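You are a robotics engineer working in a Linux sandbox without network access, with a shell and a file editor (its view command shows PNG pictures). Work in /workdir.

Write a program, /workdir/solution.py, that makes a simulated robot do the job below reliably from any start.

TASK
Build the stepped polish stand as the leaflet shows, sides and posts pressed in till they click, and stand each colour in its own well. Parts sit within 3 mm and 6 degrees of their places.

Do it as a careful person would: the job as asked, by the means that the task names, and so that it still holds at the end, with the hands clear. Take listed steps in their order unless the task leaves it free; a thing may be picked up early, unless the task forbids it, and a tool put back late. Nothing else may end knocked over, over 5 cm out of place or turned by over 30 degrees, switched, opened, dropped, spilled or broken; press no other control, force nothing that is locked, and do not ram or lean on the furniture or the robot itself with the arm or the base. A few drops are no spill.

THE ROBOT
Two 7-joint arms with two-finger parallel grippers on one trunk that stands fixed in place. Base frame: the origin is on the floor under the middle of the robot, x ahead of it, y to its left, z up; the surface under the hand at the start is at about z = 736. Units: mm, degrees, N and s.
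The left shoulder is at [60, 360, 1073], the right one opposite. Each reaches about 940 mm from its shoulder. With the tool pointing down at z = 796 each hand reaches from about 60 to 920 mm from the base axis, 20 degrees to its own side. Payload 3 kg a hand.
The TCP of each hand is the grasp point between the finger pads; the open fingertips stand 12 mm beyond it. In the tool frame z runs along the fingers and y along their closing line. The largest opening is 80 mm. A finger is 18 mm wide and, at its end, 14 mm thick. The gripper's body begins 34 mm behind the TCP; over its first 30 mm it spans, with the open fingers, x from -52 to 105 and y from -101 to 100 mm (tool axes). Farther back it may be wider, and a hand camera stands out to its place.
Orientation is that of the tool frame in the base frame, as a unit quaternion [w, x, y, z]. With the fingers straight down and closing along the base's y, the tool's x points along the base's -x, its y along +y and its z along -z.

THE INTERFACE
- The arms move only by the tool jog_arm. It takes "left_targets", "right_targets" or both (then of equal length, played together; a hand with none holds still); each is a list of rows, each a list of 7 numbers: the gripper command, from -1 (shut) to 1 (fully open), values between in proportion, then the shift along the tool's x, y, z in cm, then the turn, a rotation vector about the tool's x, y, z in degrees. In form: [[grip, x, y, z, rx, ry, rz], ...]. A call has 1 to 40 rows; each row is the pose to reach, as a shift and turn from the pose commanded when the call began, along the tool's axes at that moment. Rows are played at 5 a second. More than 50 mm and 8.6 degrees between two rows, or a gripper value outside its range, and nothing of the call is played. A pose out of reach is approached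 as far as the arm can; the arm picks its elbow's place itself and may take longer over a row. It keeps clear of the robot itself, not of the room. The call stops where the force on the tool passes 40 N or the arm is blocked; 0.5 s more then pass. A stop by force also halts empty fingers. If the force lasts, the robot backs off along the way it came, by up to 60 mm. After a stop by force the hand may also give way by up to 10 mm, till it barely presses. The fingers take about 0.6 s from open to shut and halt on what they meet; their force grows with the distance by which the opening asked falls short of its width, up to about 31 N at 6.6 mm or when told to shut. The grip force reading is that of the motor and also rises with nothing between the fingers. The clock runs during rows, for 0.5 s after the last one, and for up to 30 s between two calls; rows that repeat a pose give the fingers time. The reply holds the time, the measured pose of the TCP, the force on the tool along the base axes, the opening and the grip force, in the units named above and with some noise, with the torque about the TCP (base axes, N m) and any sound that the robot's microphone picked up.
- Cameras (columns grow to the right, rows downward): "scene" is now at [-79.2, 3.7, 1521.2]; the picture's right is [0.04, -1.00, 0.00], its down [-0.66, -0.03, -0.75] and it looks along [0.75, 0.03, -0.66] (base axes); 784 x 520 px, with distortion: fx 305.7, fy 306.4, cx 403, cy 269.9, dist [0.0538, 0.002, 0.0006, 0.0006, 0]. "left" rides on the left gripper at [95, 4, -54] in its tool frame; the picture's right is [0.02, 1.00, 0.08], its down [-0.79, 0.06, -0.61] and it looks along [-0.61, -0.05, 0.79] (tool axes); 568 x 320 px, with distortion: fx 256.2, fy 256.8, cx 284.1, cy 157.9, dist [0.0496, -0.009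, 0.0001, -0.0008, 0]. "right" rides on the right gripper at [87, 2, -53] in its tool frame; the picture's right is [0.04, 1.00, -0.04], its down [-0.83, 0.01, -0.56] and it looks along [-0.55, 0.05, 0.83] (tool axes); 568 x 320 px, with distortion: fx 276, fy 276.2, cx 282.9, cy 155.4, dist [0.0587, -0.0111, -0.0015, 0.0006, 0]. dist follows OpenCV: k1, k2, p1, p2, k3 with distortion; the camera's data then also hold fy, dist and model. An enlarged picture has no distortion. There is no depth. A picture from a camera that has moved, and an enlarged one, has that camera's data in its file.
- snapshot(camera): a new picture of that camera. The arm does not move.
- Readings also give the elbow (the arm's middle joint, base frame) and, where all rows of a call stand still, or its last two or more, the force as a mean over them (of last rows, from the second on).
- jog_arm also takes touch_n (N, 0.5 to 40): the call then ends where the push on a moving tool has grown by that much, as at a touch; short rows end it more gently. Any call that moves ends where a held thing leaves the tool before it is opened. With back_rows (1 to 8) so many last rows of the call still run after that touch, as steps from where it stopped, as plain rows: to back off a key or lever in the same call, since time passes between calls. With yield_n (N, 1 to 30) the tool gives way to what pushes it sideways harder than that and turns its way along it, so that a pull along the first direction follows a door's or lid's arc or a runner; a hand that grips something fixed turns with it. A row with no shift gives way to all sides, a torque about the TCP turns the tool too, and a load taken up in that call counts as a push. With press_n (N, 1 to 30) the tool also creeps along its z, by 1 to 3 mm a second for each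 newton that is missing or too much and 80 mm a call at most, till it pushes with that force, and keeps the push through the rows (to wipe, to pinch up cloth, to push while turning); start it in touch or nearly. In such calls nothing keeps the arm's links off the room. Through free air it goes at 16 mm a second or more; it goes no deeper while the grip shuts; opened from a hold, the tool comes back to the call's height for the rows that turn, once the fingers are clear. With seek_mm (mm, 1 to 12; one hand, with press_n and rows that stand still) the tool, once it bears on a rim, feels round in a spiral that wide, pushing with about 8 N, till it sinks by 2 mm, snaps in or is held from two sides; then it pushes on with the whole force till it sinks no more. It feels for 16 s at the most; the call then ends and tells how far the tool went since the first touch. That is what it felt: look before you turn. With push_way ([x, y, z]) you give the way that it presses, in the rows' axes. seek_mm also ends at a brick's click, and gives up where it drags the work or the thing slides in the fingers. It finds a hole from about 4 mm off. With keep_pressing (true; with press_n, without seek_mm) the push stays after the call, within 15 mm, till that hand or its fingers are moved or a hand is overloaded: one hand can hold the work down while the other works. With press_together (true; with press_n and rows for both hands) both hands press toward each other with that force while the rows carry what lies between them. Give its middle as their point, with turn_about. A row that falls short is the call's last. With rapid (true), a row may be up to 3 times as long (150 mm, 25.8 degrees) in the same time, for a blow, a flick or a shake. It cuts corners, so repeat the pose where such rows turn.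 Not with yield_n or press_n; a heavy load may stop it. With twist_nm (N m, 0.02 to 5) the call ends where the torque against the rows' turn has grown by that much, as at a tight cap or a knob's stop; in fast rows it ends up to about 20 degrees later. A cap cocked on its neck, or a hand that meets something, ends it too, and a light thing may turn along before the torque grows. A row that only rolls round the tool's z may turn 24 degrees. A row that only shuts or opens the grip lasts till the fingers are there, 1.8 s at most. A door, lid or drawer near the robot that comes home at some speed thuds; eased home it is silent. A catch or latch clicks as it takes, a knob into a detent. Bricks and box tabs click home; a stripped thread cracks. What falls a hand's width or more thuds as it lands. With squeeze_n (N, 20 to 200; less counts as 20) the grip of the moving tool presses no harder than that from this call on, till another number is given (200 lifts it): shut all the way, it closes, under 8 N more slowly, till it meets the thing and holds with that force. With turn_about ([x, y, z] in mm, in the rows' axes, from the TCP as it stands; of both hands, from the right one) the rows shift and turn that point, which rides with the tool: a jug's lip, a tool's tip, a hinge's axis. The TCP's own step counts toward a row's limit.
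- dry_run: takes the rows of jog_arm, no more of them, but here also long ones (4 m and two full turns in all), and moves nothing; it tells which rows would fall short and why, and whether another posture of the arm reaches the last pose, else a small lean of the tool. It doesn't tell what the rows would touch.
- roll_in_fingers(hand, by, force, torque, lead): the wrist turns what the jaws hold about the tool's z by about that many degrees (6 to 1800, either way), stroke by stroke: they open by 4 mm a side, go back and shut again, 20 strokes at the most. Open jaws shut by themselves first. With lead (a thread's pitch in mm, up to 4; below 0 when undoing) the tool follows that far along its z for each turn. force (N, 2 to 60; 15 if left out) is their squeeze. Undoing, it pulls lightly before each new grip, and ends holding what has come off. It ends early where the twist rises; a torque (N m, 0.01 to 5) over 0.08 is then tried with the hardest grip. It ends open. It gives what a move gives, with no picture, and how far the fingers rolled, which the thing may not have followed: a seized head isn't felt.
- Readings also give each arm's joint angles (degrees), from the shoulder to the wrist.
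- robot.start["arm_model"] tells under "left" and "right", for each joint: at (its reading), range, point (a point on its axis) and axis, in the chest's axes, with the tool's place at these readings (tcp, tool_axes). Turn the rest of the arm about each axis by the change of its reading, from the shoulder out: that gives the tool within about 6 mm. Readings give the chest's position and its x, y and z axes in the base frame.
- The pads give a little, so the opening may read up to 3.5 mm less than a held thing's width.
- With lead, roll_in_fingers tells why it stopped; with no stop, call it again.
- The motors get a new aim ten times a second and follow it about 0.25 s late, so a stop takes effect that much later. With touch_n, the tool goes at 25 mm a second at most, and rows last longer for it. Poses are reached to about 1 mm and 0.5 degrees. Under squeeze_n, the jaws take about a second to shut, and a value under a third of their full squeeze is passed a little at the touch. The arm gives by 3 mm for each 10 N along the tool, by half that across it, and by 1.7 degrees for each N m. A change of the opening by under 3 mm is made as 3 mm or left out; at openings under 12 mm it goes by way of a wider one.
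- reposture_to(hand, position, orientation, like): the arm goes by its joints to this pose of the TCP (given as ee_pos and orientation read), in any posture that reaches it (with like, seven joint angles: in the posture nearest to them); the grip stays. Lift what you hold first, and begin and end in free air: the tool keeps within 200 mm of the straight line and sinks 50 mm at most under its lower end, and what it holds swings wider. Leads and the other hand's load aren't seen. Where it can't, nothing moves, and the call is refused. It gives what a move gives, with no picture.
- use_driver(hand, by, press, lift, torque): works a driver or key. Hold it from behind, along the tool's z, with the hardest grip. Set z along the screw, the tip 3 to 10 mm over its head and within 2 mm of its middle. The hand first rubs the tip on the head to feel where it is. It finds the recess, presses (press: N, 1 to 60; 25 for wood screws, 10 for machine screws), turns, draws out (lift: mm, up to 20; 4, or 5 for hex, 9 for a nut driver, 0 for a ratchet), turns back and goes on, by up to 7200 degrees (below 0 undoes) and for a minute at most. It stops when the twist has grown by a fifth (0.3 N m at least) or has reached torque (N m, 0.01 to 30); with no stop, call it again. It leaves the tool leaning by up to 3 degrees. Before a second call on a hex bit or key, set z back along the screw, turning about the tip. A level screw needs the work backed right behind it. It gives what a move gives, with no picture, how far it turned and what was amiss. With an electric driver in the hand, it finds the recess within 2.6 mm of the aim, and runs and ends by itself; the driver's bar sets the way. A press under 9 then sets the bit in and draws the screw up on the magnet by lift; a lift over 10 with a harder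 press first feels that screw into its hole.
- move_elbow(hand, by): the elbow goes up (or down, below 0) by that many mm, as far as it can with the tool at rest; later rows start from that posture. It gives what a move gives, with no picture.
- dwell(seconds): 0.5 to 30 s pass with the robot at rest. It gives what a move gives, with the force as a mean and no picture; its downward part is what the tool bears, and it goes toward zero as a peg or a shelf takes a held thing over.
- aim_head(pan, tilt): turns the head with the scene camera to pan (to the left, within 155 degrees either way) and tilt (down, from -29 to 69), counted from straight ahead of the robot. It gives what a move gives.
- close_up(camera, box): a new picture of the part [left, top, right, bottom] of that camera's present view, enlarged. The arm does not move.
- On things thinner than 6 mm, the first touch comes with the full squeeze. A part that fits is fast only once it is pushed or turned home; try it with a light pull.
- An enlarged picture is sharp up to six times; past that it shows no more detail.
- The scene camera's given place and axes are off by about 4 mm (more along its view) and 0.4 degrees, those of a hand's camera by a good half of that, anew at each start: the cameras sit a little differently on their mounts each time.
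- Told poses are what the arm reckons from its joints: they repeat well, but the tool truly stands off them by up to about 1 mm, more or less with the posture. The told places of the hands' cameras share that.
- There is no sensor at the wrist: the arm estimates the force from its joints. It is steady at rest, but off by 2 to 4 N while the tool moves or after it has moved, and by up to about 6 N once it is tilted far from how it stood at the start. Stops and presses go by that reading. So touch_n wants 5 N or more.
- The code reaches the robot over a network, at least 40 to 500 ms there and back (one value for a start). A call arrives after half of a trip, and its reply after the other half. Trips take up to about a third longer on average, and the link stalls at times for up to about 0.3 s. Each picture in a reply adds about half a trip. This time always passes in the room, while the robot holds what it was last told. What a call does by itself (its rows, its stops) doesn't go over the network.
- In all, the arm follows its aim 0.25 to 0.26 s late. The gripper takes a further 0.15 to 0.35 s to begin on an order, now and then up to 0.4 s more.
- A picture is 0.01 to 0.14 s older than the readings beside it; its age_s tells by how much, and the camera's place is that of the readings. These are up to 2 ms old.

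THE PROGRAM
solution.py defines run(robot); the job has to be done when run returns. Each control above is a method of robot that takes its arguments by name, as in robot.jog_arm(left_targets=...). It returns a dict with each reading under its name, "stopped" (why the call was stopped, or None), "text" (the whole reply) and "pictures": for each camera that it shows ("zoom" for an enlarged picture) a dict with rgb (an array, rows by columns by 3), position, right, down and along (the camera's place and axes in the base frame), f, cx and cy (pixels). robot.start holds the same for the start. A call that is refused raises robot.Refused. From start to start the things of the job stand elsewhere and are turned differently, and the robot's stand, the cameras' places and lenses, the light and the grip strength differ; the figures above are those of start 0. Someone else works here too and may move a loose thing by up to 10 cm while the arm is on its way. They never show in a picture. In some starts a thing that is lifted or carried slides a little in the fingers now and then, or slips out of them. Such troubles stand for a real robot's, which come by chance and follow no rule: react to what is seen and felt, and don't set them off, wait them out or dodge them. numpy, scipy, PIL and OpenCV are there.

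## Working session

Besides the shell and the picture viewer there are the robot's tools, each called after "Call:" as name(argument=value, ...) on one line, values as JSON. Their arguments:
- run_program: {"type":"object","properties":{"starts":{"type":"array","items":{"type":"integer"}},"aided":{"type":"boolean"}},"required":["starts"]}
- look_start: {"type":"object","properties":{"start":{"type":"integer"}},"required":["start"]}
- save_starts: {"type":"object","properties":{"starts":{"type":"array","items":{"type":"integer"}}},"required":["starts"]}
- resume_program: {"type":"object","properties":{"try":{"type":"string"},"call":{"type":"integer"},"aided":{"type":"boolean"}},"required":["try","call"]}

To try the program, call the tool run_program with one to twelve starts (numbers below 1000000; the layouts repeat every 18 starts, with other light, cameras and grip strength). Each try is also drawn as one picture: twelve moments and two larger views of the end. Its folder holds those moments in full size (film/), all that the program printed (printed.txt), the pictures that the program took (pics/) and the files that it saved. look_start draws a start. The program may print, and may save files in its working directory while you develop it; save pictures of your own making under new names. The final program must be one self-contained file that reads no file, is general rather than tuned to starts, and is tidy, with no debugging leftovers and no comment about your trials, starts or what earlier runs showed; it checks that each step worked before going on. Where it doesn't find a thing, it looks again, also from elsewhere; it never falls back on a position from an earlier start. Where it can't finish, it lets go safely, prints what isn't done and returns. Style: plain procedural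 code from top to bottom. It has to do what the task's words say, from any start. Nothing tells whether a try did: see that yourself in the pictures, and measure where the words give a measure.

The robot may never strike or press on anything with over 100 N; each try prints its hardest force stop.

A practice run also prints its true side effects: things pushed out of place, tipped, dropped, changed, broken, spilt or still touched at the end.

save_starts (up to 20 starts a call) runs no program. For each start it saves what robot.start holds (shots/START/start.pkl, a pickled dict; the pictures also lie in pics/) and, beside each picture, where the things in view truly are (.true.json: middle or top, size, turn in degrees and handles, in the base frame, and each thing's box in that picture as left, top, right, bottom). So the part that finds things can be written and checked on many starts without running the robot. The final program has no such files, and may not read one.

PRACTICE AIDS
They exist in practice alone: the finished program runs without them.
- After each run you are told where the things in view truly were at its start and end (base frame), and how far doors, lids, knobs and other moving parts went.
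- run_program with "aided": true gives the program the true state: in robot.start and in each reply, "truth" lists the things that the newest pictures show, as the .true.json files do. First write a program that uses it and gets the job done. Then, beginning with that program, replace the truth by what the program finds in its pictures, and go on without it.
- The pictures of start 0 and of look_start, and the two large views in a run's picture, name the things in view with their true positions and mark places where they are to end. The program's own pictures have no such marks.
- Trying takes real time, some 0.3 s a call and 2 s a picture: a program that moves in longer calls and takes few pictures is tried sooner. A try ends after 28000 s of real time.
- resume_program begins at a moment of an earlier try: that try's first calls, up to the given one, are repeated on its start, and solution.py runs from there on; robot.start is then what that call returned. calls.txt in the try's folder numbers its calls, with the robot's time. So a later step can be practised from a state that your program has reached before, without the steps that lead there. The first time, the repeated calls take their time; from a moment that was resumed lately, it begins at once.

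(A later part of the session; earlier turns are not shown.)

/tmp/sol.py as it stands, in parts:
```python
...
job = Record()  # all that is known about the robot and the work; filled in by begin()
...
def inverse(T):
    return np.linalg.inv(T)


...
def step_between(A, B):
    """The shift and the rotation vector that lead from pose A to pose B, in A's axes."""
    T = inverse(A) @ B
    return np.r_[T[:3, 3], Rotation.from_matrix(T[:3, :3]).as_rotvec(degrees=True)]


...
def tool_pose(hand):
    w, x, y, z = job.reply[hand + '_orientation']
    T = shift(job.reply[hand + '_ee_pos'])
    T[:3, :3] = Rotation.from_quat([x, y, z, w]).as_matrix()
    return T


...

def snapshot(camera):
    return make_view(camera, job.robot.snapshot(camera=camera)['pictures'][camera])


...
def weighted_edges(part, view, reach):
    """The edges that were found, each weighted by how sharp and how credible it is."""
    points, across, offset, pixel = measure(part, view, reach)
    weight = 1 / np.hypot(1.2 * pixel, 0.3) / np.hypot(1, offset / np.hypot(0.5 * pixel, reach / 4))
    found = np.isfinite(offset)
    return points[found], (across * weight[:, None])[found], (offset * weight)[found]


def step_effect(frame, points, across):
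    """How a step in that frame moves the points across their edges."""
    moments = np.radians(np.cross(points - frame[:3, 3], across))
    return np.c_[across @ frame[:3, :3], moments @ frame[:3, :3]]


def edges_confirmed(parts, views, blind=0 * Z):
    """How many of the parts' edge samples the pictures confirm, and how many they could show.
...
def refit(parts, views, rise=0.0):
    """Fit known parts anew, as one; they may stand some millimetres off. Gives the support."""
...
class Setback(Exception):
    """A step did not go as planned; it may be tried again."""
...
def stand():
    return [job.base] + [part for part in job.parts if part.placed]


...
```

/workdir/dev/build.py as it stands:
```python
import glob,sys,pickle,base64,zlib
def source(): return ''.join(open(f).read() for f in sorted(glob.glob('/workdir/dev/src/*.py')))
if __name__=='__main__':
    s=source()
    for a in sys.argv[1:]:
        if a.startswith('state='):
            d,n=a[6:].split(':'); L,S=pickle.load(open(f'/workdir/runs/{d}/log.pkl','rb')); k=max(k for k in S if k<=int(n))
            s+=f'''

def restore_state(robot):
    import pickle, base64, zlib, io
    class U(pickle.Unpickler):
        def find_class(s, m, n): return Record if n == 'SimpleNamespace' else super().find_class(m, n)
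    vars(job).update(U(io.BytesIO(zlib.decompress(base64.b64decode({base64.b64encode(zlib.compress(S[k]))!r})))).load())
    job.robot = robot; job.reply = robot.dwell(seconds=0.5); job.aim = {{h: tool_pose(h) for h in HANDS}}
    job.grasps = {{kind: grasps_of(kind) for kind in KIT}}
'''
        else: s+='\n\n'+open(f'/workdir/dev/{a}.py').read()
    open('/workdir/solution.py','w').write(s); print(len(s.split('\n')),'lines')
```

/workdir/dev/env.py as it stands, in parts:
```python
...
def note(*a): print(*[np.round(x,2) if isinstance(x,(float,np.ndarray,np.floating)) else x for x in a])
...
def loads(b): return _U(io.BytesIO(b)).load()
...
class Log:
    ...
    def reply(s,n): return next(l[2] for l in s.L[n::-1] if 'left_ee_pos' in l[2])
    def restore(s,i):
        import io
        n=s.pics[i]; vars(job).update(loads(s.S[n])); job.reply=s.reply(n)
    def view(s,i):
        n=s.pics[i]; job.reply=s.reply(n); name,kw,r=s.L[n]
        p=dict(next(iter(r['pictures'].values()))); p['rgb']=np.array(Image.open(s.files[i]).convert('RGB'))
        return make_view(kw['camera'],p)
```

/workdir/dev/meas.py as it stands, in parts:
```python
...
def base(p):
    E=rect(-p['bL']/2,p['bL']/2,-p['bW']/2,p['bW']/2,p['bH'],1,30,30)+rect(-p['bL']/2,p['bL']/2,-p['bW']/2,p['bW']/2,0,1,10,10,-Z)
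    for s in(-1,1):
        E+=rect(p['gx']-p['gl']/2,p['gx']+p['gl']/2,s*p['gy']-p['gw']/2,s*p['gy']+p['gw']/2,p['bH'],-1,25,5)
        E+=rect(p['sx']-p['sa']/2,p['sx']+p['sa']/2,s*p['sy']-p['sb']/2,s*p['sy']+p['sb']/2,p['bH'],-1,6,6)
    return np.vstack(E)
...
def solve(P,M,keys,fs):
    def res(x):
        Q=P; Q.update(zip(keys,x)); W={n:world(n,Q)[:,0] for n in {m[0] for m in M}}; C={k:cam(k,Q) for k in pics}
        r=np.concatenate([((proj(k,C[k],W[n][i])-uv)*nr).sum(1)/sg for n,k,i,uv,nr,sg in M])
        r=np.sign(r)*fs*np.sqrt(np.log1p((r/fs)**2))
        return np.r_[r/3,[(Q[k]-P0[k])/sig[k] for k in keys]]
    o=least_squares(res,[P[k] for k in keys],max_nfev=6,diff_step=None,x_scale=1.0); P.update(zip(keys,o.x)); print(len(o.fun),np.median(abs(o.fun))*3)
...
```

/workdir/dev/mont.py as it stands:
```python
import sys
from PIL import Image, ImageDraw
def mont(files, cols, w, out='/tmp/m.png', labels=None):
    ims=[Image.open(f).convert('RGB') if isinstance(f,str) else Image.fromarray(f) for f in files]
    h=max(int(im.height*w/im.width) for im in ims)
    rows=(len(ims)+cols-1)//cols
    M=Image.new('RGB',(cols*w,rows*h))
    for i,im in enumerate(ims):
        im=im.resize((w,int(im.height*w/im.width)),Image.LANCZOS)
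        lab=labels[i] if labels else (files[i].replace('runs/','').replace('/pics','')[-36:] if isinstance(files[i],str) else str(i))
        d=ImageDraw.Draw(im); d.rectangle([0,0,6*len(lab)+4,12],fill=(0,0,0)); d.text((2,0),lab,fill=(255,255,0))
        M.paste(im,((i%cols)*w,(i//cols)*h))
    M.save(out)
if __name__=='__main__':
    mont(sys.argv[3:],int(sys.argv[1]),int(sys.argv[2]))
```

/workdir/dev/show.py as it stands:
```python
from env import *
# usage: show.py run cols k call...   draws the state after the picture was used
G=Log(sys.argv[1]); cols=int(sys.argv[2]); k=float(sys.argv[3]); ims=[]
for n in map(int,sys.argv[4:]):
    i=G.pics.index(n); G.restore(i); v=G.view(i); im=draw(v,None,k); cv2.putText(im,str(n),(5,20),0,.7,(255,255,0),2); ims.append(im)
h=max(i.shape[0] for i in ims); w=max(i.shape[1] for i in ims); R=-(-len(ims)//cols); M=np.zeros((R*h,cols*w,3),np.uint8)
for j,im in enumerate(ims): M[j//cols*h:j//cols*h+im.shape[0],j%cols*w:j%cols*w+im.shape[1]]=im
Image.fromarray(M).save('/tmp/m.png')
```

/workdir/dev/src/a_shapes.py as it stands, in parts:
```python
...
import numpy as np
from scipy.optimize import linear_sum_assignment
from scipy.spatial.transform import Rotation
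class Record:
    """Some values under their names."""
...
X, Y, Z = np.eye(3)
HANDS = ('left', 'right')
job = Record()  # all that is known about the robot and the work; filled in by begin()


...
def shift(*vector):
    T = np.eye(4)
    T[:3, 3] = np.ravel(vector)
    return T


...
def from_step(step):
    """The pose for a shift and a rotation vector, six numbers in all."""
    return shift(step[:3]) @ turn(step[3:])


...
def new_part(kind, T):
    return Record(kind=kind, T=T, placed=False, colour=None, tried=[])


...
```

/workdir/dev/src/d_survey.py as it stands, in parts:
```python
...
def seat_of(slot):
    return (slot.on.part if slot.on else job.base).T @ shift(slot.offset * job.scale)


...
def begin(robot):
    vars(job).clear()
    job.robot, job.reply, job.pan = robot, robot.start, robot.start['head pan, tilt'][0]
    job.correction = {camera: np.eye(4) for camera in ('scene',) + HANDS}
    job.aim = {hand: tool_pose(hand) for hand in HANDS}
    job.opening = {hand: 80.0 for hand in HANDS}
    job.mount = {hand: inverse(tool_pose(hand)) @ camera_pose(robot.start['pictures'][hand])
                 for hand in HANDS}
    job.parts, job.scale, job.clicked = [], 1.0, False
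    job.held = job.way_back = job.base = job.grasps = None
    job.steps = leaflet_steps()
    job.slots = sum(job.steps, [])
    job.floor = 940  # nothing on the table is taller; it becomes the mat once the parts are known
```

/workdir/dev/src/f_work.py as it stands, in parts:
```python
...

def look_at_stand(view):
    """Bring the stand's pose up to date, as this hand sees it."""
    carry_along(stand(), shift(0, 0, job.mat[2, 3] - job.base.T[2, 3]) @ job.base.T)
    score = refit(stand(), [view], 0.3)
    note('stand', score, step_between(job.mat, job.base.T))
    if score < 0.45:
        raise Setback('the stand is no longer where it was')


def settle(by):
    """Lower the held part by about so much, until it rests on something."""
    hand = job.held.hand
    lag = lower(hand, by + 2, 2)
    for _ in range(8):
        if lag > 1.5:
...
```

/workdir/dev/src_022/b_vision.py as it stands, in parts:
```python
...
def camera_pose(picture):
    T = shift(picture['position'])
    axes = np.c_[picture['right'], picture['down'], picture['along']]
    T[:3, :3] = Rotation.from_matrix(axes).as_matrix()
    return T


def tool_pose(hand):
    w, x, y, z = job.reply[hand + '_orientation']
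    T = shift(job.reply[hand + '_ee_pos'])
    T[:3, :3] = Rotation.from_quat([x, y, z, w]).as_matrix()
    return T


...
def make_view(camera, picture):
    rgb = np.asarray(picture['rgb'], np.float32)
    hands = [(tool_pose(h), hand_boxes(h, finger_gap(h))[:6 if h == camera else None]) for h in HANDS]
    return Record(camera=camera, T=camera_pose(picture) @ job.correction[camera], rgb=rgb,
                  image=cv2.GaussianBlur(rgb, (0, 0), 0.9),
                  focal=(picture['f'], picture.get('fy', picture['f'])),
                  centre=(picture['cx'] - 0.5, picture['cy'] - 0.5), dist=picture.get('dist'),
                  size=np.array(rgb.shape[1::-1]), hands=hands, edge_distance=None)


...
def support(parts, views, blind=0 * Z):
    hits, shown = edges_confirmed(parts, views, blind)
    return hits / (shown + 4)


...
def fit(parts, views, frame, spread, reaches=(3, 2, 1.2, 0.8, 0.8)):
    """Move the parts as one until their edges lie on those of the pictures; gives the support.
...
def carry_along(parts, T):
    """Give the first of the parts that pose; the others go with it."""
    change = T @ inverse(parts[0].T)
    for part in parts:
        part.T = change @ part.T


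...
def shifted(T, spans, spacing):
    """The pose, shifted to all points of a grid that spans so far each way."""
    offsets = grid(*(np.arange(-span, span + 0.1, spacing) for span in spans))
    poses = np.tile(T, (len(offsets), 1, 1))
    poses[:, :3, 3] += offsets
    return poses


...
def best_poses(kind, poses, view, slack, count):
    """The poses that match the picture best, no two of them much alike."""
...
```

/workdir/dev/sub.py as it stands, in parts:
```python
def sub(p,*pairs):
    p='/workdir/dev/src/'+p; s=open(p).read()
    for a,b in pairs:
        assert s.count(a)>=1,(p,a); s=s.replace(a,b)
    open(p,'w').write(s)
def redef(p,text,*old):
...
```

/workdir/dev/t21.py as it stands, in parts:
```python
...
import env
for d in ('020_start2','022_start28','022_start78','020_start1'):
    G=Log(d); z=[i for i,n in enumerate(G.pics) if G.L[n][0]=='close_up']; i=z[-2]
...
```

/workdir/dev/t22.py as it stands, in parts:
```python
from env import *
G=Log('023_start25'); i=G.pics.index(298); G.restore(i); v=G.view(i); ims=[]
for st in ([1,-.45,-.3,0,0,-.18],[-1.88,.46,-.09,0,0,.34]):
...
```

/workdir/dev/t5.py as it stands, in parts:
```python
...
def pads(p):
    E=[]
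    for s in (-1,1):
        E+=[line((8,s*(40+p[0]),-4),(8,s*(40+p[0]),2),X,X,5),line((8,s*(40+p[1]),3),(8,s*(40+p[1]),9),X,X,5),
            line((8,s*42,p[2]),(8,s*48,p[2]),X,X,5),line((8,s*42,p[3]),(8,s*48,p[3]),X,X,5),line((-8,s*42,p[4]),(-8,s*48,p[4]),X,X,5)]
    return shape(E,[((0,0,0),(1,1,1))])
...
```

View /tmp/m.png

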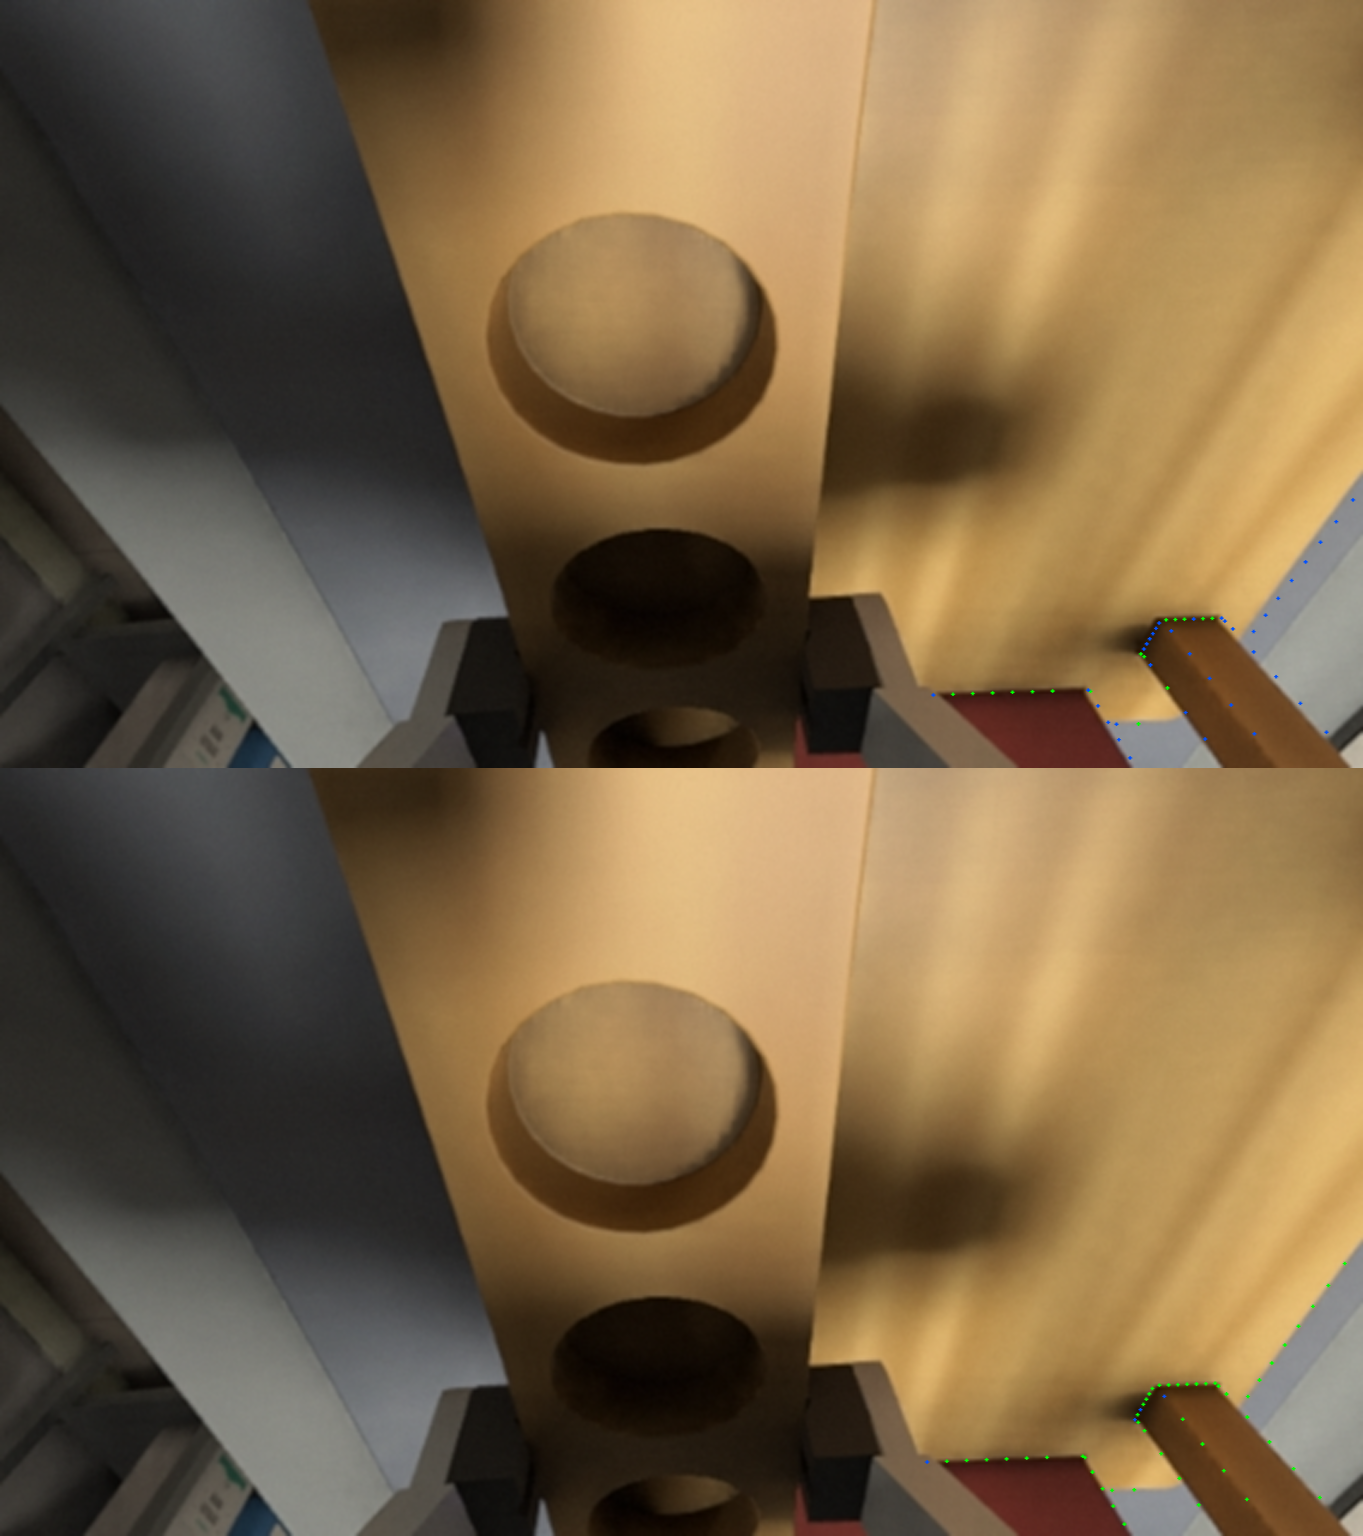

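```bash
cd /workdir/dev && cat > t23.py <<'E'
from env import *
import copy
# bundle over all hand views of a run: camera pose error, f, k1, cx, cy ; stand pose common, per view small errors
for d,hand,upto in (('023_start25','left',300),('023_start25','right',300),('023_start30','right',190),('022_start28','left',600),('020_start2','left',400)):
  G=Log(d); V=[]
  for i,n in enumerate(G.pics):
    if G.L[n][0]=='snapshot' and G.L[n][1]['camera']==hand and 19<n<upto:
        G.restore(i); v=G.view(i); 
        if job.held: job.held.part.T=tool_pose(job.held.hand)@inverse(job.held.T)
        sc=refit(stand(),[v],.3)
        if sc>.7 and edges_confirmed(stand(),[v])[1]>40:
            pts,ac,off=[np.concatenate(x) for x in zip(*[weighted_edges(p,v,.8) for p in stand() if p.kind in('base','side','post')])]
            V.append((n,v,pts,ac,off,step_between(job.mat,job.base.T)))
  for intr in (0,1):
    N=len(V); spread=np.r_[5,5,3,0,0,1,.004, 1.5,1.5,2,.25,.25,.25, intr*np.array([.01,.02,2,2,.003]), np.tile([.4,.4,.4,.08,.08,.08],N)]
    A=[np.eye(len(spread))]; b=[np.zeros(len(spread))]
    for k,(n,v,pts,ac,off,st) in enumerate(V):
        R=np.zeros((len(pts),len(spread))); R[:,:6]=step_effect(job.mat,pts,ac); R[:,6]=((pts-job.mat[:3,3])*ac).sum(1)
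        R[:,7:13]=-step_effect(v.T,pts,ac); c=(pts-v.T[:3,3])@v.T[:3,:3]; a=ac@v.T[:3,:3]; r2=(c[:,:2]**2).sum(1)/c[:,2]**2
        R[:,13]=(c[:,:2]*a[:,:2]).sum(1); R[:,14]=R[:,13]*r2; R[:,15:17]=a[:,:2]*c[:,2:]/v.focal[0]; R[:,17]=c[:,0]*a[:,0]
        R[:,18+6*k:24+6*k]=-step_effect(v.T,pts,ac)
        A.append(R*spread); b.append(off+R[:,:6]@st)
    A=np.vstack(A); b=np.concatenate(b); x=np.linalg.lstsq(A,b,rcond=None)[0]; sd=np.sqrt(np.diag(np.linalg.inv(A.T@A)))*spread; r=A@x-b; x=x*spread
    print(d,hand,N,'chi',round((r**2).sum()),'prior',round((r[:len(x)]**2).sum()),'stand',x[[0,1,2,5]],'s%%%.2f'%(x[6]*100),'cam',x[7:13],*(['f%,k1%,cx,cy,asp',x[13:18]*(100,100,1,1,100),'sd',sd[13:18]*(100,100,1,1,100)] if intr else []))
    print('      per view rms',x[18:].reshape(-1,6).std(0))
E
python3 t23.py
```

```text
023_start25 left 18 chi 130 prior 17 stand [ 0.35 -0.6  -1.75  0.  ] s%0.30 cam [-0.33 -0.3  -0.04  0.1   0.07  0.02]
      per view rms [0.24 0.1  0.14 0.03 0.04 0.02]
023_start25 left 18 chi 129 prior 17 stand [ 0.36 -0.6  -1.77  0.  ] s%0.29 cam [-0.35 -0.29 -0.26  0.1   0.06  0.02] f%,k1%,cx,cy,asp [ 0.08  0.11 -0.07 -0.01  0.01] sd [0.23 0.17 0.4  0.59 0.11]
      per view rms [0.24 0.1  0.14 0.03 0.04 0.02]
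023_start25 right 7 chi 83 prior 1 stand [ 1.02  0.24 -0.4  -0.04] s%0.11 cam [ 0.09 -0.03  0.53  0.07  0.03  0.01]
      per view rms [0.04 0.05 0.07 0.01 0.02 0.01]
023_start25 right 7 chi 83 prior 1 stand [ 1.05  0.24 -0.42 -0.04] s%0.10 cam [ 0.16 -0.04  0.52  0.08  0.07  0.01] f%,k1%,cx,cy,asp [-0.02 -0.03  0.3  -0.03  0.02] sd [0.29 0.23 0.67 0.48 0.11]
      per view rms [0.03 0.06 0.07 0.01 0.02 0.01]
023_start30 right 15 chi 125 prior 5 stand [ 0.01  0.2  -0.31 -0.1 ] s%0.04 cam [-0.01 -0.43 -0.08 -0.06 -0.01 -0.05]
      per view rms [0.07 0.07 0.1  0.01 0.02 0.03]
023_start30 right 15 chi 124 prior 5 stand [ 0.02  0.19 -0.36 -0.11] s%0.02 cam [ 0.03 -0.45 -0.21 -0.07 -0.   -0.04] f%,k1%,cx,cy,asp [0.05 0.08 0.03 0.02 0.03] sd [0.27 0.17 0.4  0.56 0.1 ]
      per view rms [0.06 0.06 0.09 0.01 0.02 0.02]
022_start28 left 45 chi 318 prior 14 stand [ 0.52 -0.63 -0.16 -0.13] s%0.14 cam [ 0.24 -0.28 -0.18 -0.04 -0.05  0.08]
      per view rms [0.09 0.11 0.13 0.01 0.01 0.01]
022_start28 left 45 chi 316 prior 14 stand [ 0.51 -0.63 -0.15 -0.12] s%0.15 cam [ 0.27 -0.29 -0.04 -0.04 -0.05  0.08] f%,k1%,cx,cy,asp [-0.03 -0.08  0.03 -0.04 -0.03] sd [0.12 0.09 0.18 0.25 0.06]
      per view rms [0.09 0.11 0.12 0.01 0.01 0.01]
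020_start2 left 13 chi 98 prior 5 stand [ 0.22  0.1  -0.77 -0.15] s%0.13 cam [ 0.28 -0.28  0.05  0.01 -0.05  0.01]
      per view rms [0.12 0.05 0.14 0.01 0.02 0.01]
020_start2 left 13 chi 95 prior 4 stand [ 0.2   0.15 -0.8  -0.14] s%0.13 cam [ 0.25 -0.27  0.62  0.03 -0.   -0.  ] f%,k1%,cx,cy,asp [-0.21 -0.23  0.2  -0.02 -0.01] sd [0.21 0.26 0.36 0.51 0.11]
      per view rms [0.11 0.04 0.13 0.01 0.02 0.01]
```

```bash
cd /workdir/dev
cat > e1.py <<'E'
from sub import *
sub('a_shapes.py',("from scipy.optimize","from scipy.linalg import block_diag\nfrom scipy.optimize"))
sub('b_vision.py',("    T = shift(job.reply[hand + '_ee_pos'])\n","    T = shift(job.reply[hand + '_ee_pos'] + job.offset[hand])\n"),
("""    return Record(camera=camera, T=camera_pose(picture) @ job.correction[camera], rgb=rgb,
                  image=cv2.GaussianBlur(rgb, (0, 0), 0.9),
""","""    return Record(camera=camera, rgb=rgb, image=cv2.GaussianBlur(rgb, (0, 0), 0.9),
                  T=shift(job.offset[camera]) @ camera_pose(picture) @ job.correction[camera],
"""))
redef('b_vision.py','''
def adjust(parts, sights):
    """Refine the stand's pose, the kit's size and the errors of cameras and arms, all at once.

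    parts are those of the stand, the base first. A sight holds a view, the parts that it shows,
    and the shift that it alone needs to match them, with that shift's spread. job.doubt is the
    covariance of all the values, and is carried on from one call to the next.
    """
    base, count = parts[0], len(job.doubt)
    spread = block_diag(np.linalg.cholesky(job.doubt), *(np.diag(s.spread) for s in sights))
    total = np.concatenate([np.zeros(count)] + [s.shift / s.spread for s in sights])
    for sight in sights:
        sight.view.T = shift(sight.shift) @ sight.view.T
    for reach in (1.5, 1.5, 1.2, 0.8, 0.8):
        A, b = [np.eye(len(total))], [-total]
        for i, sight in enumerate(sights):
            edges = [weighted_edges(part, sight.view, reach) for part in sight.parts]
            points, across, offset = map(np.concatenate, zip(*edges))
            c, rows = 7 + 9 * CAMERAS.index(sight.view.camera), np.zeros((len(points), len(total)))
            if sight.parts[0] is base:
                rows[:, :6] = step_effect(base.T, points, across)
                rows[:, 6] = ((points - base.T[:3, 3]) * across).sum(1)
                rows[:, c + 6:c + 9] = -across
            rows[:, c:c + 6] = -step_effect(sight.view.T, points, across)
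            rows[:, count + 3 * i:count + 3 * i + 3] = -across
            A.append(rows @ spread)
            b.append(offset)
        A = np.vstack(A)
        step = np.linalg.solve(A.T @ A, A.T @ np.concatenate(b))
        total += step
        step = spread @ step
        carry_along(parts, base.T @ from_step(step[:6]))
        job.scale *= 1 + step[6]
        for part in parts:
            part.T = shift(step[6] * (part.T - base.T)[:3, 3]) @ part.T
        errors = dict(zip(CAMERAS, step[7:count].reshape(-1, 9)))
        for camera, error in errors.items():
            job.correction[camera] = job.correction[camera] @ from_step(error[:6])
            job.offset[camera] = job.offset[camera] + error[6:]
            if camera in HANDS:
                job.aim[camera] = shift(error[6:]) @ job.aim[camera]
        for sight, own in zip(sights, step[count:].reshape(-1, 3)):
            error, sight.shift = errors[sight.view.camera], sight.shift + own
            sight.view.T = shift(own + error[6:]) @ sight.view.T @ from_step(error[:6])
    job.doubt = (spread @ np.linalg.solve(A.T @ A, spread.T))[:count, :count]


def first_sight(part, view, spacing, spans, spread):
    """A sight of a part that may lie so far from where the view is thought to show it."""
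    near = shifted(part.T, spans, spacing)
    seen = new_part(part.kind, best_poses(part.kind, near, view, spacing, 1)[0])
    fit([seen], [view], seen.T, (4, 4, 4, 0, 0, 1), (0.75 * spacing, 1.5, 1, 0.8))
    return Record(parts=[part], view=view, shift=(part.T - seen.T)[:3, 3], spread=[spread] * 3)


def calibrate(base, views):
    """Calibrate on views of the base; a hand's camera is also matched to its own finger pads."""
    head = [4, 4, 9, 0.6, 0.6, 0.6, 0.01, 0.01, 0.01]
    hand = [2.2, 2.2, 3.5, 0.25, 0.25, 0.25, 0.6, 0.6, 0.6]
    job.doubt = np.diag(np.square([50, 50, 30, 0.001, 0.001, 10, 0.05] + head + hand + hand))
    sights = [first_sight(base, view, 5, (75, 75, 25), 0.3) for view in views]
    for view in views:
        if view.camera in HANDS:
            mount = job.mount[view.camera] @ job.correction[view.camera]
            in_tool = Record(**dict(vars(view), T=mount, hands=[]))
            sights.append(first_sight(new_part('pads', np.eye(4)), in_tool, 1.3, (9, 9, 9), 0.3))
    adjust([base], sights)
    return min(support([base], [view]) for view in views)
''')
sub('a_shapes.py',("HANDS = ('left', 'right')\n","HANDS = ('left', 'right')\nCAMERAS = ('scene',) + HANDS\n"))
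sub('d_survey.py',("    job.correction = {camera: np.eye(4) for camera in ('scene',) + HANDS}\n","    job.correction = {camera: np.eye(4) for camera in CAMERAS}\n    job.offset = {camera: np.zeros(3) for camera in CAMERAS}\n"))
redef('f_work.py','''
def look_at_stand(view):
    """Bring the stand's pose up to date, as this hand sees it, and the calibration with it."""
    known = job.base.T
    score = refit(stand(), [view], 0.3)
    if score < 0.45:
        raise Setback('the stand is no longer where it was')
    moved = step_between(known, job.base.T)
    carry_along(stand(), known @ from_step(moved * (abs(moved) > (1.2, 1.2, 9, 9, 9, 0.35))))
    job.doubt[:6, :6] += np.diag(np.square([0.3, 0.3, 0, 0, 0, 0.06]) + moved ** 2 / 2)
    sight = Record(parts=stand(), view=view, shift=np.zeros(3), spread=[0.01, 0.01, 0.2])
    adjust(stand(), [sight])
    note('stand', score, moved[[0, 1, 2, 5]], step_between(job.mat, job.base.T)[[0, 1, 2, 5]], job.offset[view.camera], job.scale * 100)
''')
E
python3 e1.py
python3 - <<'E'
import re
s=open('/workdir/dev/env.py').read()
s=s.replace("n=s.pics[i]; vars(job).update(loads(s.S[n]));","n=s.pics[i]; job.offset={c:np.zeros(3) for c in CAMERAS}; vars(job).update(loads(s.S[n]));")
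open('/workdir/dev/env.py','w').write(s)
E
cat > t24.py <<'E'
from env import *
import env
env.note=lambda *a:None
def replay(d,upto,picks):
    G=Log(d); G.restore(3); v0=G.view(1); views=[v0]+[G.view(i) for i in range(3,7)]
    sc=calibrate(job.base,views); print('==',d,round(sc,2))
    def st(tag): print(f'{tag:16}s{job.scale*100:.2f}',*[np.r_[(job.base.T[:3,3]-job.offset[h]-B0[:3,3])] for h in HANDS],'yaw %.2f'%step_between(B0,job.base.T)[5],*[step_between(C0[h],job.correction[h]) for h in HANDS if h[0]==tag[0]])
    keep=lambda:dict(scale=job.scale,correction=job.correction,offset=job.offset,doubt=job.doubt)
    K=keep(); B=B0=job.base.T; C0=dict(job.correction); st('cal')
    G.restore(8); print('   old',job.scale,job.mat[:3,3]-B0[:3,3])
    for i,n in enumerate(G.pics):
        if G.L[n][0]!='snapshot' or not 19<n<upto: continue
        G.restore(i); vars(job).update(K); job.base.T=B
        for s in job.slots:
            if s.part: s.part.T=seat_of(s)
        v=G.view(i); h=v.camera; near=np.linalg.norm((tool_pose(h)-B)[:2,3])<150
        if job.held: job.held.part.T=tool_pose(job.held.hand)@inverse(job.held.T)
        if not near and not picks or edges_confirmed(stand(),[v])[1]<30: continue
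        try: look_at_stand(v)
        except Setback: print(n,'fail'); continue
        K=keep(); B=job.base.T
        if near and job.held: st(f'{h[0]} {n} {job.held.part.kind}')
for a in sys.argv[2:]: replay(a.split(':')[0],int(a.split(':')[1]),int(sys.argv[1]))
E
python3 t24.py 0 023_start25:430 022_start28:300; python3 t24.py 1 023_start25:430
```

```text
== 023_start25 0.93
cal             s95.96 [-0.43 -0.14 -0.45] [0.42 0.19 0.46] yaw 0.00
   old 0.9594110729223322 [-0.04  0.    0.14]
r 38 side       s96.01 [ 0.22  0.08 -0.64] [1.15 0.56 0.23] yaw -0.02 [-0.13  0.17  0.05  0.06  0.04 -0.03]
l 60 side       s96.08 [-0.21 -0.85 -1.38] [ 0.74 -0.15 -0.26] yaw 0.02 [-0.14 -0.02 -0.12  0.06  0.03 -0.02]
l 80 side       s96.03 [ 0.27 -0.35 -0.83] [1.19 0.28 0.17] yaw 0.09 [-0.19 -0.22 -0.17  0.03  0.03 -0.04]
l 141 side      s96.06 [ 0.19 -0.72 -0.92] [ 1.09 -0.05  0.08] yaw 0.12 [-0.17 -0.27 -0.21  0.02  0.03 -0.05]
l 149 side      s96.06 [ 0.48 -0.75 -0.94] [ 1.38 -0.09  0.07] yaw 0.11 [-0.18 -0.27 -0.21  0.02  0.04 -0.05]
l 166 side      s96.03 [-0.01 -0.71 -0.71] [ 0.9  -0.08  0.28] yaw 0.11 [-0.19 -0.27 -0.19  0.02  0.04 -0.05]
r 190 post      s96.02 [ 0.16 -0.62 -0.57] [1.12 0.09 0.32] yaw 0.07 [-0.32  0.26  0.08  0.1   0.09 -0.1 ]
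r 214 post      s96.04 [-0.11 -0.56 -0.62] [0.84 0.19 0.23] yaw 0.12 [-0.33  0.38  0.09  0.13  0.09 -0.09]
l 232 post      s96.06 [ 0.36 -0.66 -0.65] [1.18 0.14 0.22] yaw 0.08 [-0.21 -0.29 -0.2   0.03  0.03 -0.05]
l 258 sign      s96.06 [ 0.86 -0.31 -0.64] [1.68 0.49 0.24] yaw -0.06 [-0.31 -0.27 -0.18  0.04  0.06 -0.03]
l 298 ledge     s96.10 [-0.03 -0.59 -0.71] [0.79 0.24 0.16] yaw -0.06 [-0.36 -0.3  -0.21  0.04  0.07  0.  ]
l 335 ledge     s96.10 [ 1.52 -0.47 -0.72] [2.36 0.37 0.13] yaw 0.02 [-0.36 -0.34 -0.21  0.02  0.08  0.01]
l 356 ledge     s96.10 [ 1.05 -0.52 -0.84] [1.89 0.32 0.  ] yaw -0.15 [-0.36 -0.44 -0.19 -0.01  0.08  0.01]
l 373 bottle    s96.09 [ 0.72 -0.81 -0.96] [ 1.57  0.02 -0.11] yaw -0.14 [-0.37 -0.47 -0.14 -0.02  0.08  0.01]
l 394 bottle    s96.09 [ 0.59 -0.55 -0.92] [ 1.44  0.28 -0.07] yaw -0.16 [-0.36 -0.49 -0.15 -0.03  0.08  0.01]
r 424 bottle    s96.09 [ 0.51 -0.05 -1.12] [ 1.37  0.87 -0.39] yaw -0.25 [-0.35  0.43  0.09  0.15  0.09 -0.06]
== 022_start28 0.94
cal             s98.90 [ 0.31 -0.36  0.03] [-0.3   0.38 -0.04] yaw 0.00
   old 0.9879905428236111 [-0.19 -0.03  0.41]
l 52 side       s98.91 [ 0.21 -0.17  0.06] [-0.35  0.54 -0.05] yaw -0.00 [ 0.08  0.01 -0.01  0.   -0.01 -0.  ]
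l 91 side       s98.95 [ 0.43 -0.58 -0.12] [-0.1   0.22 -0.17] yaw 0.02 [ 0.24  0.08  0.03  0.02 -0.04  0.02]
r 114 post      s98.92 [ 0.25 -0.3   0.  ] [-0.24  0.57  0.17] yaw -0.04 [ 0.06 -0.11 -0.09 -0.02 -0.01  0.03]
l 141 post      s98.90 [ 0.31 -0.61  0.12] [-0.21  0.29  0.28] yaw -0.11 [ 0.35  0.09  0.07  0.01 -0.05  0.05]
r 165 post      s98.89 [-0.03 -0.43  0.19] [-0.57  0.45  0.42] yaw -0.08 [ 0.17 -0.12 -0.13 -0.03 -0.04  0.07]
r 173 post      s98.90 [-0.22 -0.5   0.22] [-0.76  0.37  0.46] yaw 0.01 [ 0.16 -0.12 -0.13 -0.03 -0.04  0.08]
l 198 post      s98.91 [ 0.34 -0.43  0.2 ] [-0.27  0.44  0.44] yaw -0.06 [ 0.38  0.04  0.04 -0.02 -0.06  0.05]
l 220 sign      s98.91 [ 0.48 -0.53  0.23] [-0.13  0.33  0.45] yaw -0.15 [ 0.37 -0.01  0.02 -0.03 -0.06  0.06]
l 237 ledge     s98.91 [ 0.3  -0.39  0.21] [-0.3   0.47  0.43] yaw -0.15 [ 0.37 -0.    0.02 -0.03 -0.06  0.06]
l 254 ledge     s98.92 [ 0.35 -0.66  0.14] [-0.25  0.21  0.39] yaw -0.12 [ 0.35  0.03  0.04 -0.02 -0.05  0.06]
l 273 ledge     s98.94 [ 0.5  -0.49  0.35] [-0.09  0.4   0.62] yaw -0.13 [ 0.42  0.04  0.06 -0.01 -0.07  0.07]
l 289 bottle    s98.95 [ 0.54 -0.84  0.37] [-0.04  0.04  0.65] yaw -0.06 [ 0.5   0.02  0.08 -0.01 -0.08  0.08]
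== 023_start25 0.93
cal             s95.96 [-0.43 -0.14 -0.45] [0.42 0.19 0.46] yaw 0.00
   old 0.9594110729223322 [-0.04  0.    0.14]
r 38 side       s96.08 [ 0.18  0.31 -0.73] [1.1  0.7  0.11] yaw -0.04 [-0.19  0.24  0.04  0.09  0.04 -0.02]
l 60 side       s96.10 [-0.24 -0.88 -1.33] [ 0.7  -0.34 -0.24] yaw 0.01 [-0.11 -0.17 -0.17  0.01  0.02 -0.01]
l 80 side       s96.10 [ 0.28 -0.4  -0.87] [1.18 0.12 0.14] yaw 0.07 [-0.17 -0.34 -0.24 -0.    0.03 -0.02]
l 141 side      s96.11 [ 0.23 -0.75 -0.95] [ 1.12 -0.21  0.06] yaw 0.09 [-0.14 -0.38 -0.26 -0.01  0.02 -0.02]
l 149 side      s96.11 [ 0.52 -0.78 -0.96] [ 1.41 -0.24  0.05] yaw 0.09 [-0.15 -0.38 -0.26 -0.01  0.02 -0.03]
l 166 side      s96.09 [ 0.01 -0.76 -0.75] [ 0.9  -0.24  0.25] yaw 0.09 [-0.17 -0.38 -0.26 -0.01  0.03 -0.03]
r 190 post      s96.09 [ 0.15 -0.38 -0.69] [1.05 0.25 0.18] yaw 0.00 [-0.22  0.32  0.09  0.12  0.06 -0.03]
r 214 post      s96.09 [-0.03 -0.39 -0.73] [0.85 0.26 0.07] yaw 0.07 [-0.22  0.42  0.13  0.14  0.06 -0.03]
l 232 post      s96.10 [ 0.35 -0.66 -0.68] [ 1.17 -0.05  0.1 ] yaw 0.04 [-0.15 -0.41 -0.23 -0.01  0.02 -0.01]
l 258 sign      s96.10 [ 0.89 -0.3  -0.69] [1.7  0.31 0.1 ] yaw -0.11 [-0.23 -0.38 -0.22  0.    0.05  0.  ]
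l 298 ledge     s96.12 [ 0.08 -0.63 -0.73] [0.87 0.   0.07] yaw -0.08 [-0.3  -0.38 -0.24  0.01  0.06  0.02]
l 335 ledge     s96.12 [ 1.53 -0.45 -0.73] [2.33 0.19 0.06] yaw 0.00 [-0.3  -0.41 -0.24 -0.    0.07  0.02]
l 356 ledge     s96.12 [ 1.02 -0.47 -0.85] [ 1.83  0.18 -0.07] yaw -0.17 [-0.3  -0.49 -0.22 -0.02  0.07  0.03]
l 373 bottle    s96.11 [ 0.67 -0.78 -1.01] [ 1.48 -0.13 -0.22] yaw -0.16 [-0.3  -0.52 -0.19 -0.03  0.07  0.03]
l 394 bottle    s96.11 [ 0.55 -0.51 -0.96] [ 1.36  0.15 -0.18] yaw -0.18 [-0.3  -0.52 -0.2  -0.04  0.06  0.03]
r 424 bottle    s96.11 [ 0.59  0.54 -1.14] [ 1.45  1.18 -0.44] yaw -0.29 [-0.22  0.48  0.16  0.16  0.07 -0.03]
```

```bash
cd /workdir && ls -l --time-style=full-iso solution.py runs/023*/printed.txt runs/020*/printed.txt runs/019*/printed.txt | cut -c24-; ls -l --time-style=full-iso runs/023_start25/pics | sed -n '2p;5p;30p;$p'; ls -l --time-style=full-iso runs/023_start30/pics | sed -n '2p;5p;$p'; for r in runs/020*; do tail -1 $r/calls.txt; done
```

```text
t 16555 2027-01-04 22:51:03.852076748 +0000 runs/019_start2/printed.txt
t 39099 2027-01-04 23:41:33.504204533 +0000 runs/020_start1/printed.txt
t 35056 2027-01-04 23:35:30.236189211 +0000 runs/020_start2/printed.txt
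t  7070 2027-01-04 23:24:36.208161625 +0000 runs/020_start7/printed.txt
t 32683 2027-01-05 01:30:09.024479347 +0000 runs/023_start25/printed.txt
t 10312 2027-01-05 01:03:27.240411786 +0000 runs/023_start30/printed.txt
t 75486 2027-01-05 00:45:45.276366995 +0000 solution.py
-rw-r--r-- 1 agent agent    277 1970-01-01 00:00:00.000000000 +0000 000_left.json
-rw-r--r-- 1 agent agent 233846 1970-01-01 00:00:00.000000000 +0000 000_right.png
-rw-r--r-- 1 agent agent    278 1970-01-01 00:00:00.000000000 +0000 031_right.json
-rw-r--r-- 1 agent agent 563308 1970-01-01 00:00:00.000000000 +0000 708_zoom.png
-rw-r--r-- 1 agent agent    276 1970-01-01 00:00:00.000000000 +0000 000_left.json
-rw-r--r-- 1 agent agent 259113 1970-01-01 00:00:00.000000000 +0000 000_right.png
-rw-r--r-- 1 agent agent 564187 1970-01-01 00:00:00.000000000 +0000 234_zoom.png
935 1623.9 s close_up
860 1333.9 s close_up
761 688.2 s close_up
```

```bash
cd /workdir && ls -l --time-style=full-iso runs/01[3-8]*/printed.txt runs/021*/printed.txt | awk '{print substr($7,1,8), $9}' | sort | sed 's#/printed.txt##; s#runs/##' | while read t d; do echo -n "$t $d $(tail -1 runs/$d/calls.txt | cut -d' ' -f2); "; done
```

```text
20:00:08 013_start0 7.9; 20:00:09 013_start6 8.3; 20:00:09 013_start8 9.0; 20:01:25 014_start8 16.3; 20:02:03 014_start17 49.8; 20:02:09 014_start13 52.6; 20:02:09 014_start14 57.7; 20:02:35 014_start16 50.9; 20:02:43 014_start15 50.9; 20:20:30 015_start6 48.8; 20:20:57 015_start8 31.0; 20:24:28 015_start5 98.1; 20:24:30 015_start11 97.5; 20:24:55 015_start12 98.8; 20:26:13 015_start9 96.0; 20:26:34 015_start10 98.5; 20:26:46 015_start1 107.4; 20:27:01 015_start2 107.1; 20:27:06 015_start3 100.2; 20:27:15 015_start7 110.8; 20:27:17 015_start0 100.8; 21:55:13 016_start0 770.5; 22:24:34 017_start0 579.1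; 22:30:13 018_start1 ; 22:30:17 018_start4 ; 22:30:18 018_start3 ; 22:30:28 018_start2 ; 22:31:09 018_start6 ; 22:31:10 018_start7 ; 22:31:19 018_start8 ; 22:31:25 018_start5 ; 23:54:35 021_start4 93.7; 23:54:47 021_start6 96.6; 23:54:56 021_start8 94.9; tail: cannot open 'runs/018_start1/calls.txt' for reading: No such file or directory
tail: cannot open 'runs/018_start4/calls.txt' for reading: No such file or directory
tail: cannot open 'runs/018_start3/calls.txt' for reading: No such file or directory
tail: cannot open 'runs/018_start2/calls.txt' for reading: No such file or directory
tail: cannot open 'runs/018_start6/calls.txt' for reading: No such file or directory
tail: cannot open 'runs/018_start7/calls.txt' for reading: No such file or directory
tail: cannot open 'runs/018_start8/calls.txt' for reading: No such file or directory
tail: cannot open 'runs/018_start5/calls.txt' for reading: No such file or directory
```

```bash
cd /workdir/dev; python3 - <<'E'
from env import *
G=Log('023_start25'); last=None
for n,(name,kw,r) in enumerate(G.L):
    if 'right_joint angles' in r and 400<n<600:
        j=np.array(r['right_joint angles'])
        if last is None or abs(j-last).max()>12: print(n,name[:4],np.round(r['right_ee_pos']),j.round(),np.round(r['right_elbow'])); last=j
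E
grep -A3 -E "^\[(568|434) .*PLAN" ../runs/023_start25/printed.txt | cut -c1-140; python3 show.py 023_start25 2 1.3 436 570
```

```text
401 jog_ [ 549. -382. 1063.] [ 21. -10. -23. 131.  -5.  59.   4.] [  89. -383. 1397.]
414 jog_ [ 654. -246.  848.] [  10.   34.   -9.  107.   53.   61. -136.] [ 302. -332. 1290.]
423 jog_ [745. 157. 930.] [ 62.  60. -35.  71.  43.  19. -10.] [ 245. -109. 1171.]
433 jog_ [ 549. -382. 1063.] [ 65. -22. -63. 130. -22.  62.  17.] [  92. -465. 1381.]
443 jog_ [695. -35. 851.] [ 72.  53. -46. 103.  28.  19.  35.] [ 205. -106. 1218.]
451 jog_ [755. 118. 931.] [ 51.  54. -23.  71.  24.  29.  -3.] [ 273. -146. 1198.]
464 jog_ [ 549. -382. 1062.] [ 47. -14. -47. 130. -12.  60.   9.] [  89. -417. 1393.]
502 jog_ [ 699. -126.  854.] [  35.   39.  -21.   99.   47.   46. -103.] [ 288. -235. 1270.]
511 jog_ [703. 147. 901.] [ 63.  59. -37.  69.  38.  43.  -4.] [ 242. -111. 1180.]
522 jog_ [ 550. -381. 1062.] [ 67. -23. -65. 130. -23.  63.  18.] [  93. -474. 1377.]
569 jog_ [ 752. -126.  854.] [ 56.  51. -40.  96.  42.  30.  -1.] [ 266. -156. 1223.]
571 jog_ [ 695. -145.  997.] [ 74.  32. -58. 111.  31.  36.   3.] [ 184. -186. 1319.]
572 jog_ [ 549. -382. 1062.] [ 114.   19. -120.  130.   19.   61.  -14.] [  99. -272. 1385.]
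577 jog_ [ 748. -141.  851.] [ 152.  -56. -132.  101.  -36.   21.  -27.] [ 347. -446. 1204.]
586 jog_ [604. 134. 913.] [ 164.  -90.  -90.  100. -116.   73.   60.] [ 386. -370. 1074.]
587 jog_ [560.  94. 997.] [ 155.  -78.  -86.  112. -104.   75.   64.] [ 374. -418. 1142.]
588 jog_ [ 485.   27. 1063.] [141. -76. -73. 129. -96.  81.  66.] [ 343. -490. 1171.]
589 repo [ 550. -382. 1063.] [ -1.  -9.  -2. 130.  -0.  59.   0.] [  91. -363. 1398.]
594 jog_ [654. 178. 872.] [ 40.  49.   2.  84. -27.  19.  37.] [ 282. -170. 1219.]
[434 858s] PLAN bottle 4 of the top ledge left cost 3.34 at [ 0.    0.   66.92] tilt -30.0 w 15.93
[436 864s] pick look 0.8 [ 4.55  6.6  -0.3   0.    0.    0.22]
[436 864s] SETBACK the bottle does not stand as expected
[441 872s] stand from head 0.78 [-0.87 -0.43  0.    0.    0.    0.14]
--
[568 1114s] PLAN bottle 2 of the bottom ledge right cost 1.84 at [ 0.    0.   66.92] tilt -20.0 w 15.93
[570 1118s] pick look 0.72 [-6.5   2.33  0.03  0.    0.   -0.06]
[570 1118s] SETBACK the bottle does not stand as expected
[575 1125s] stand from head 0.83 [ 0.94  0.08  0.    0.    0.   -0.04]
```

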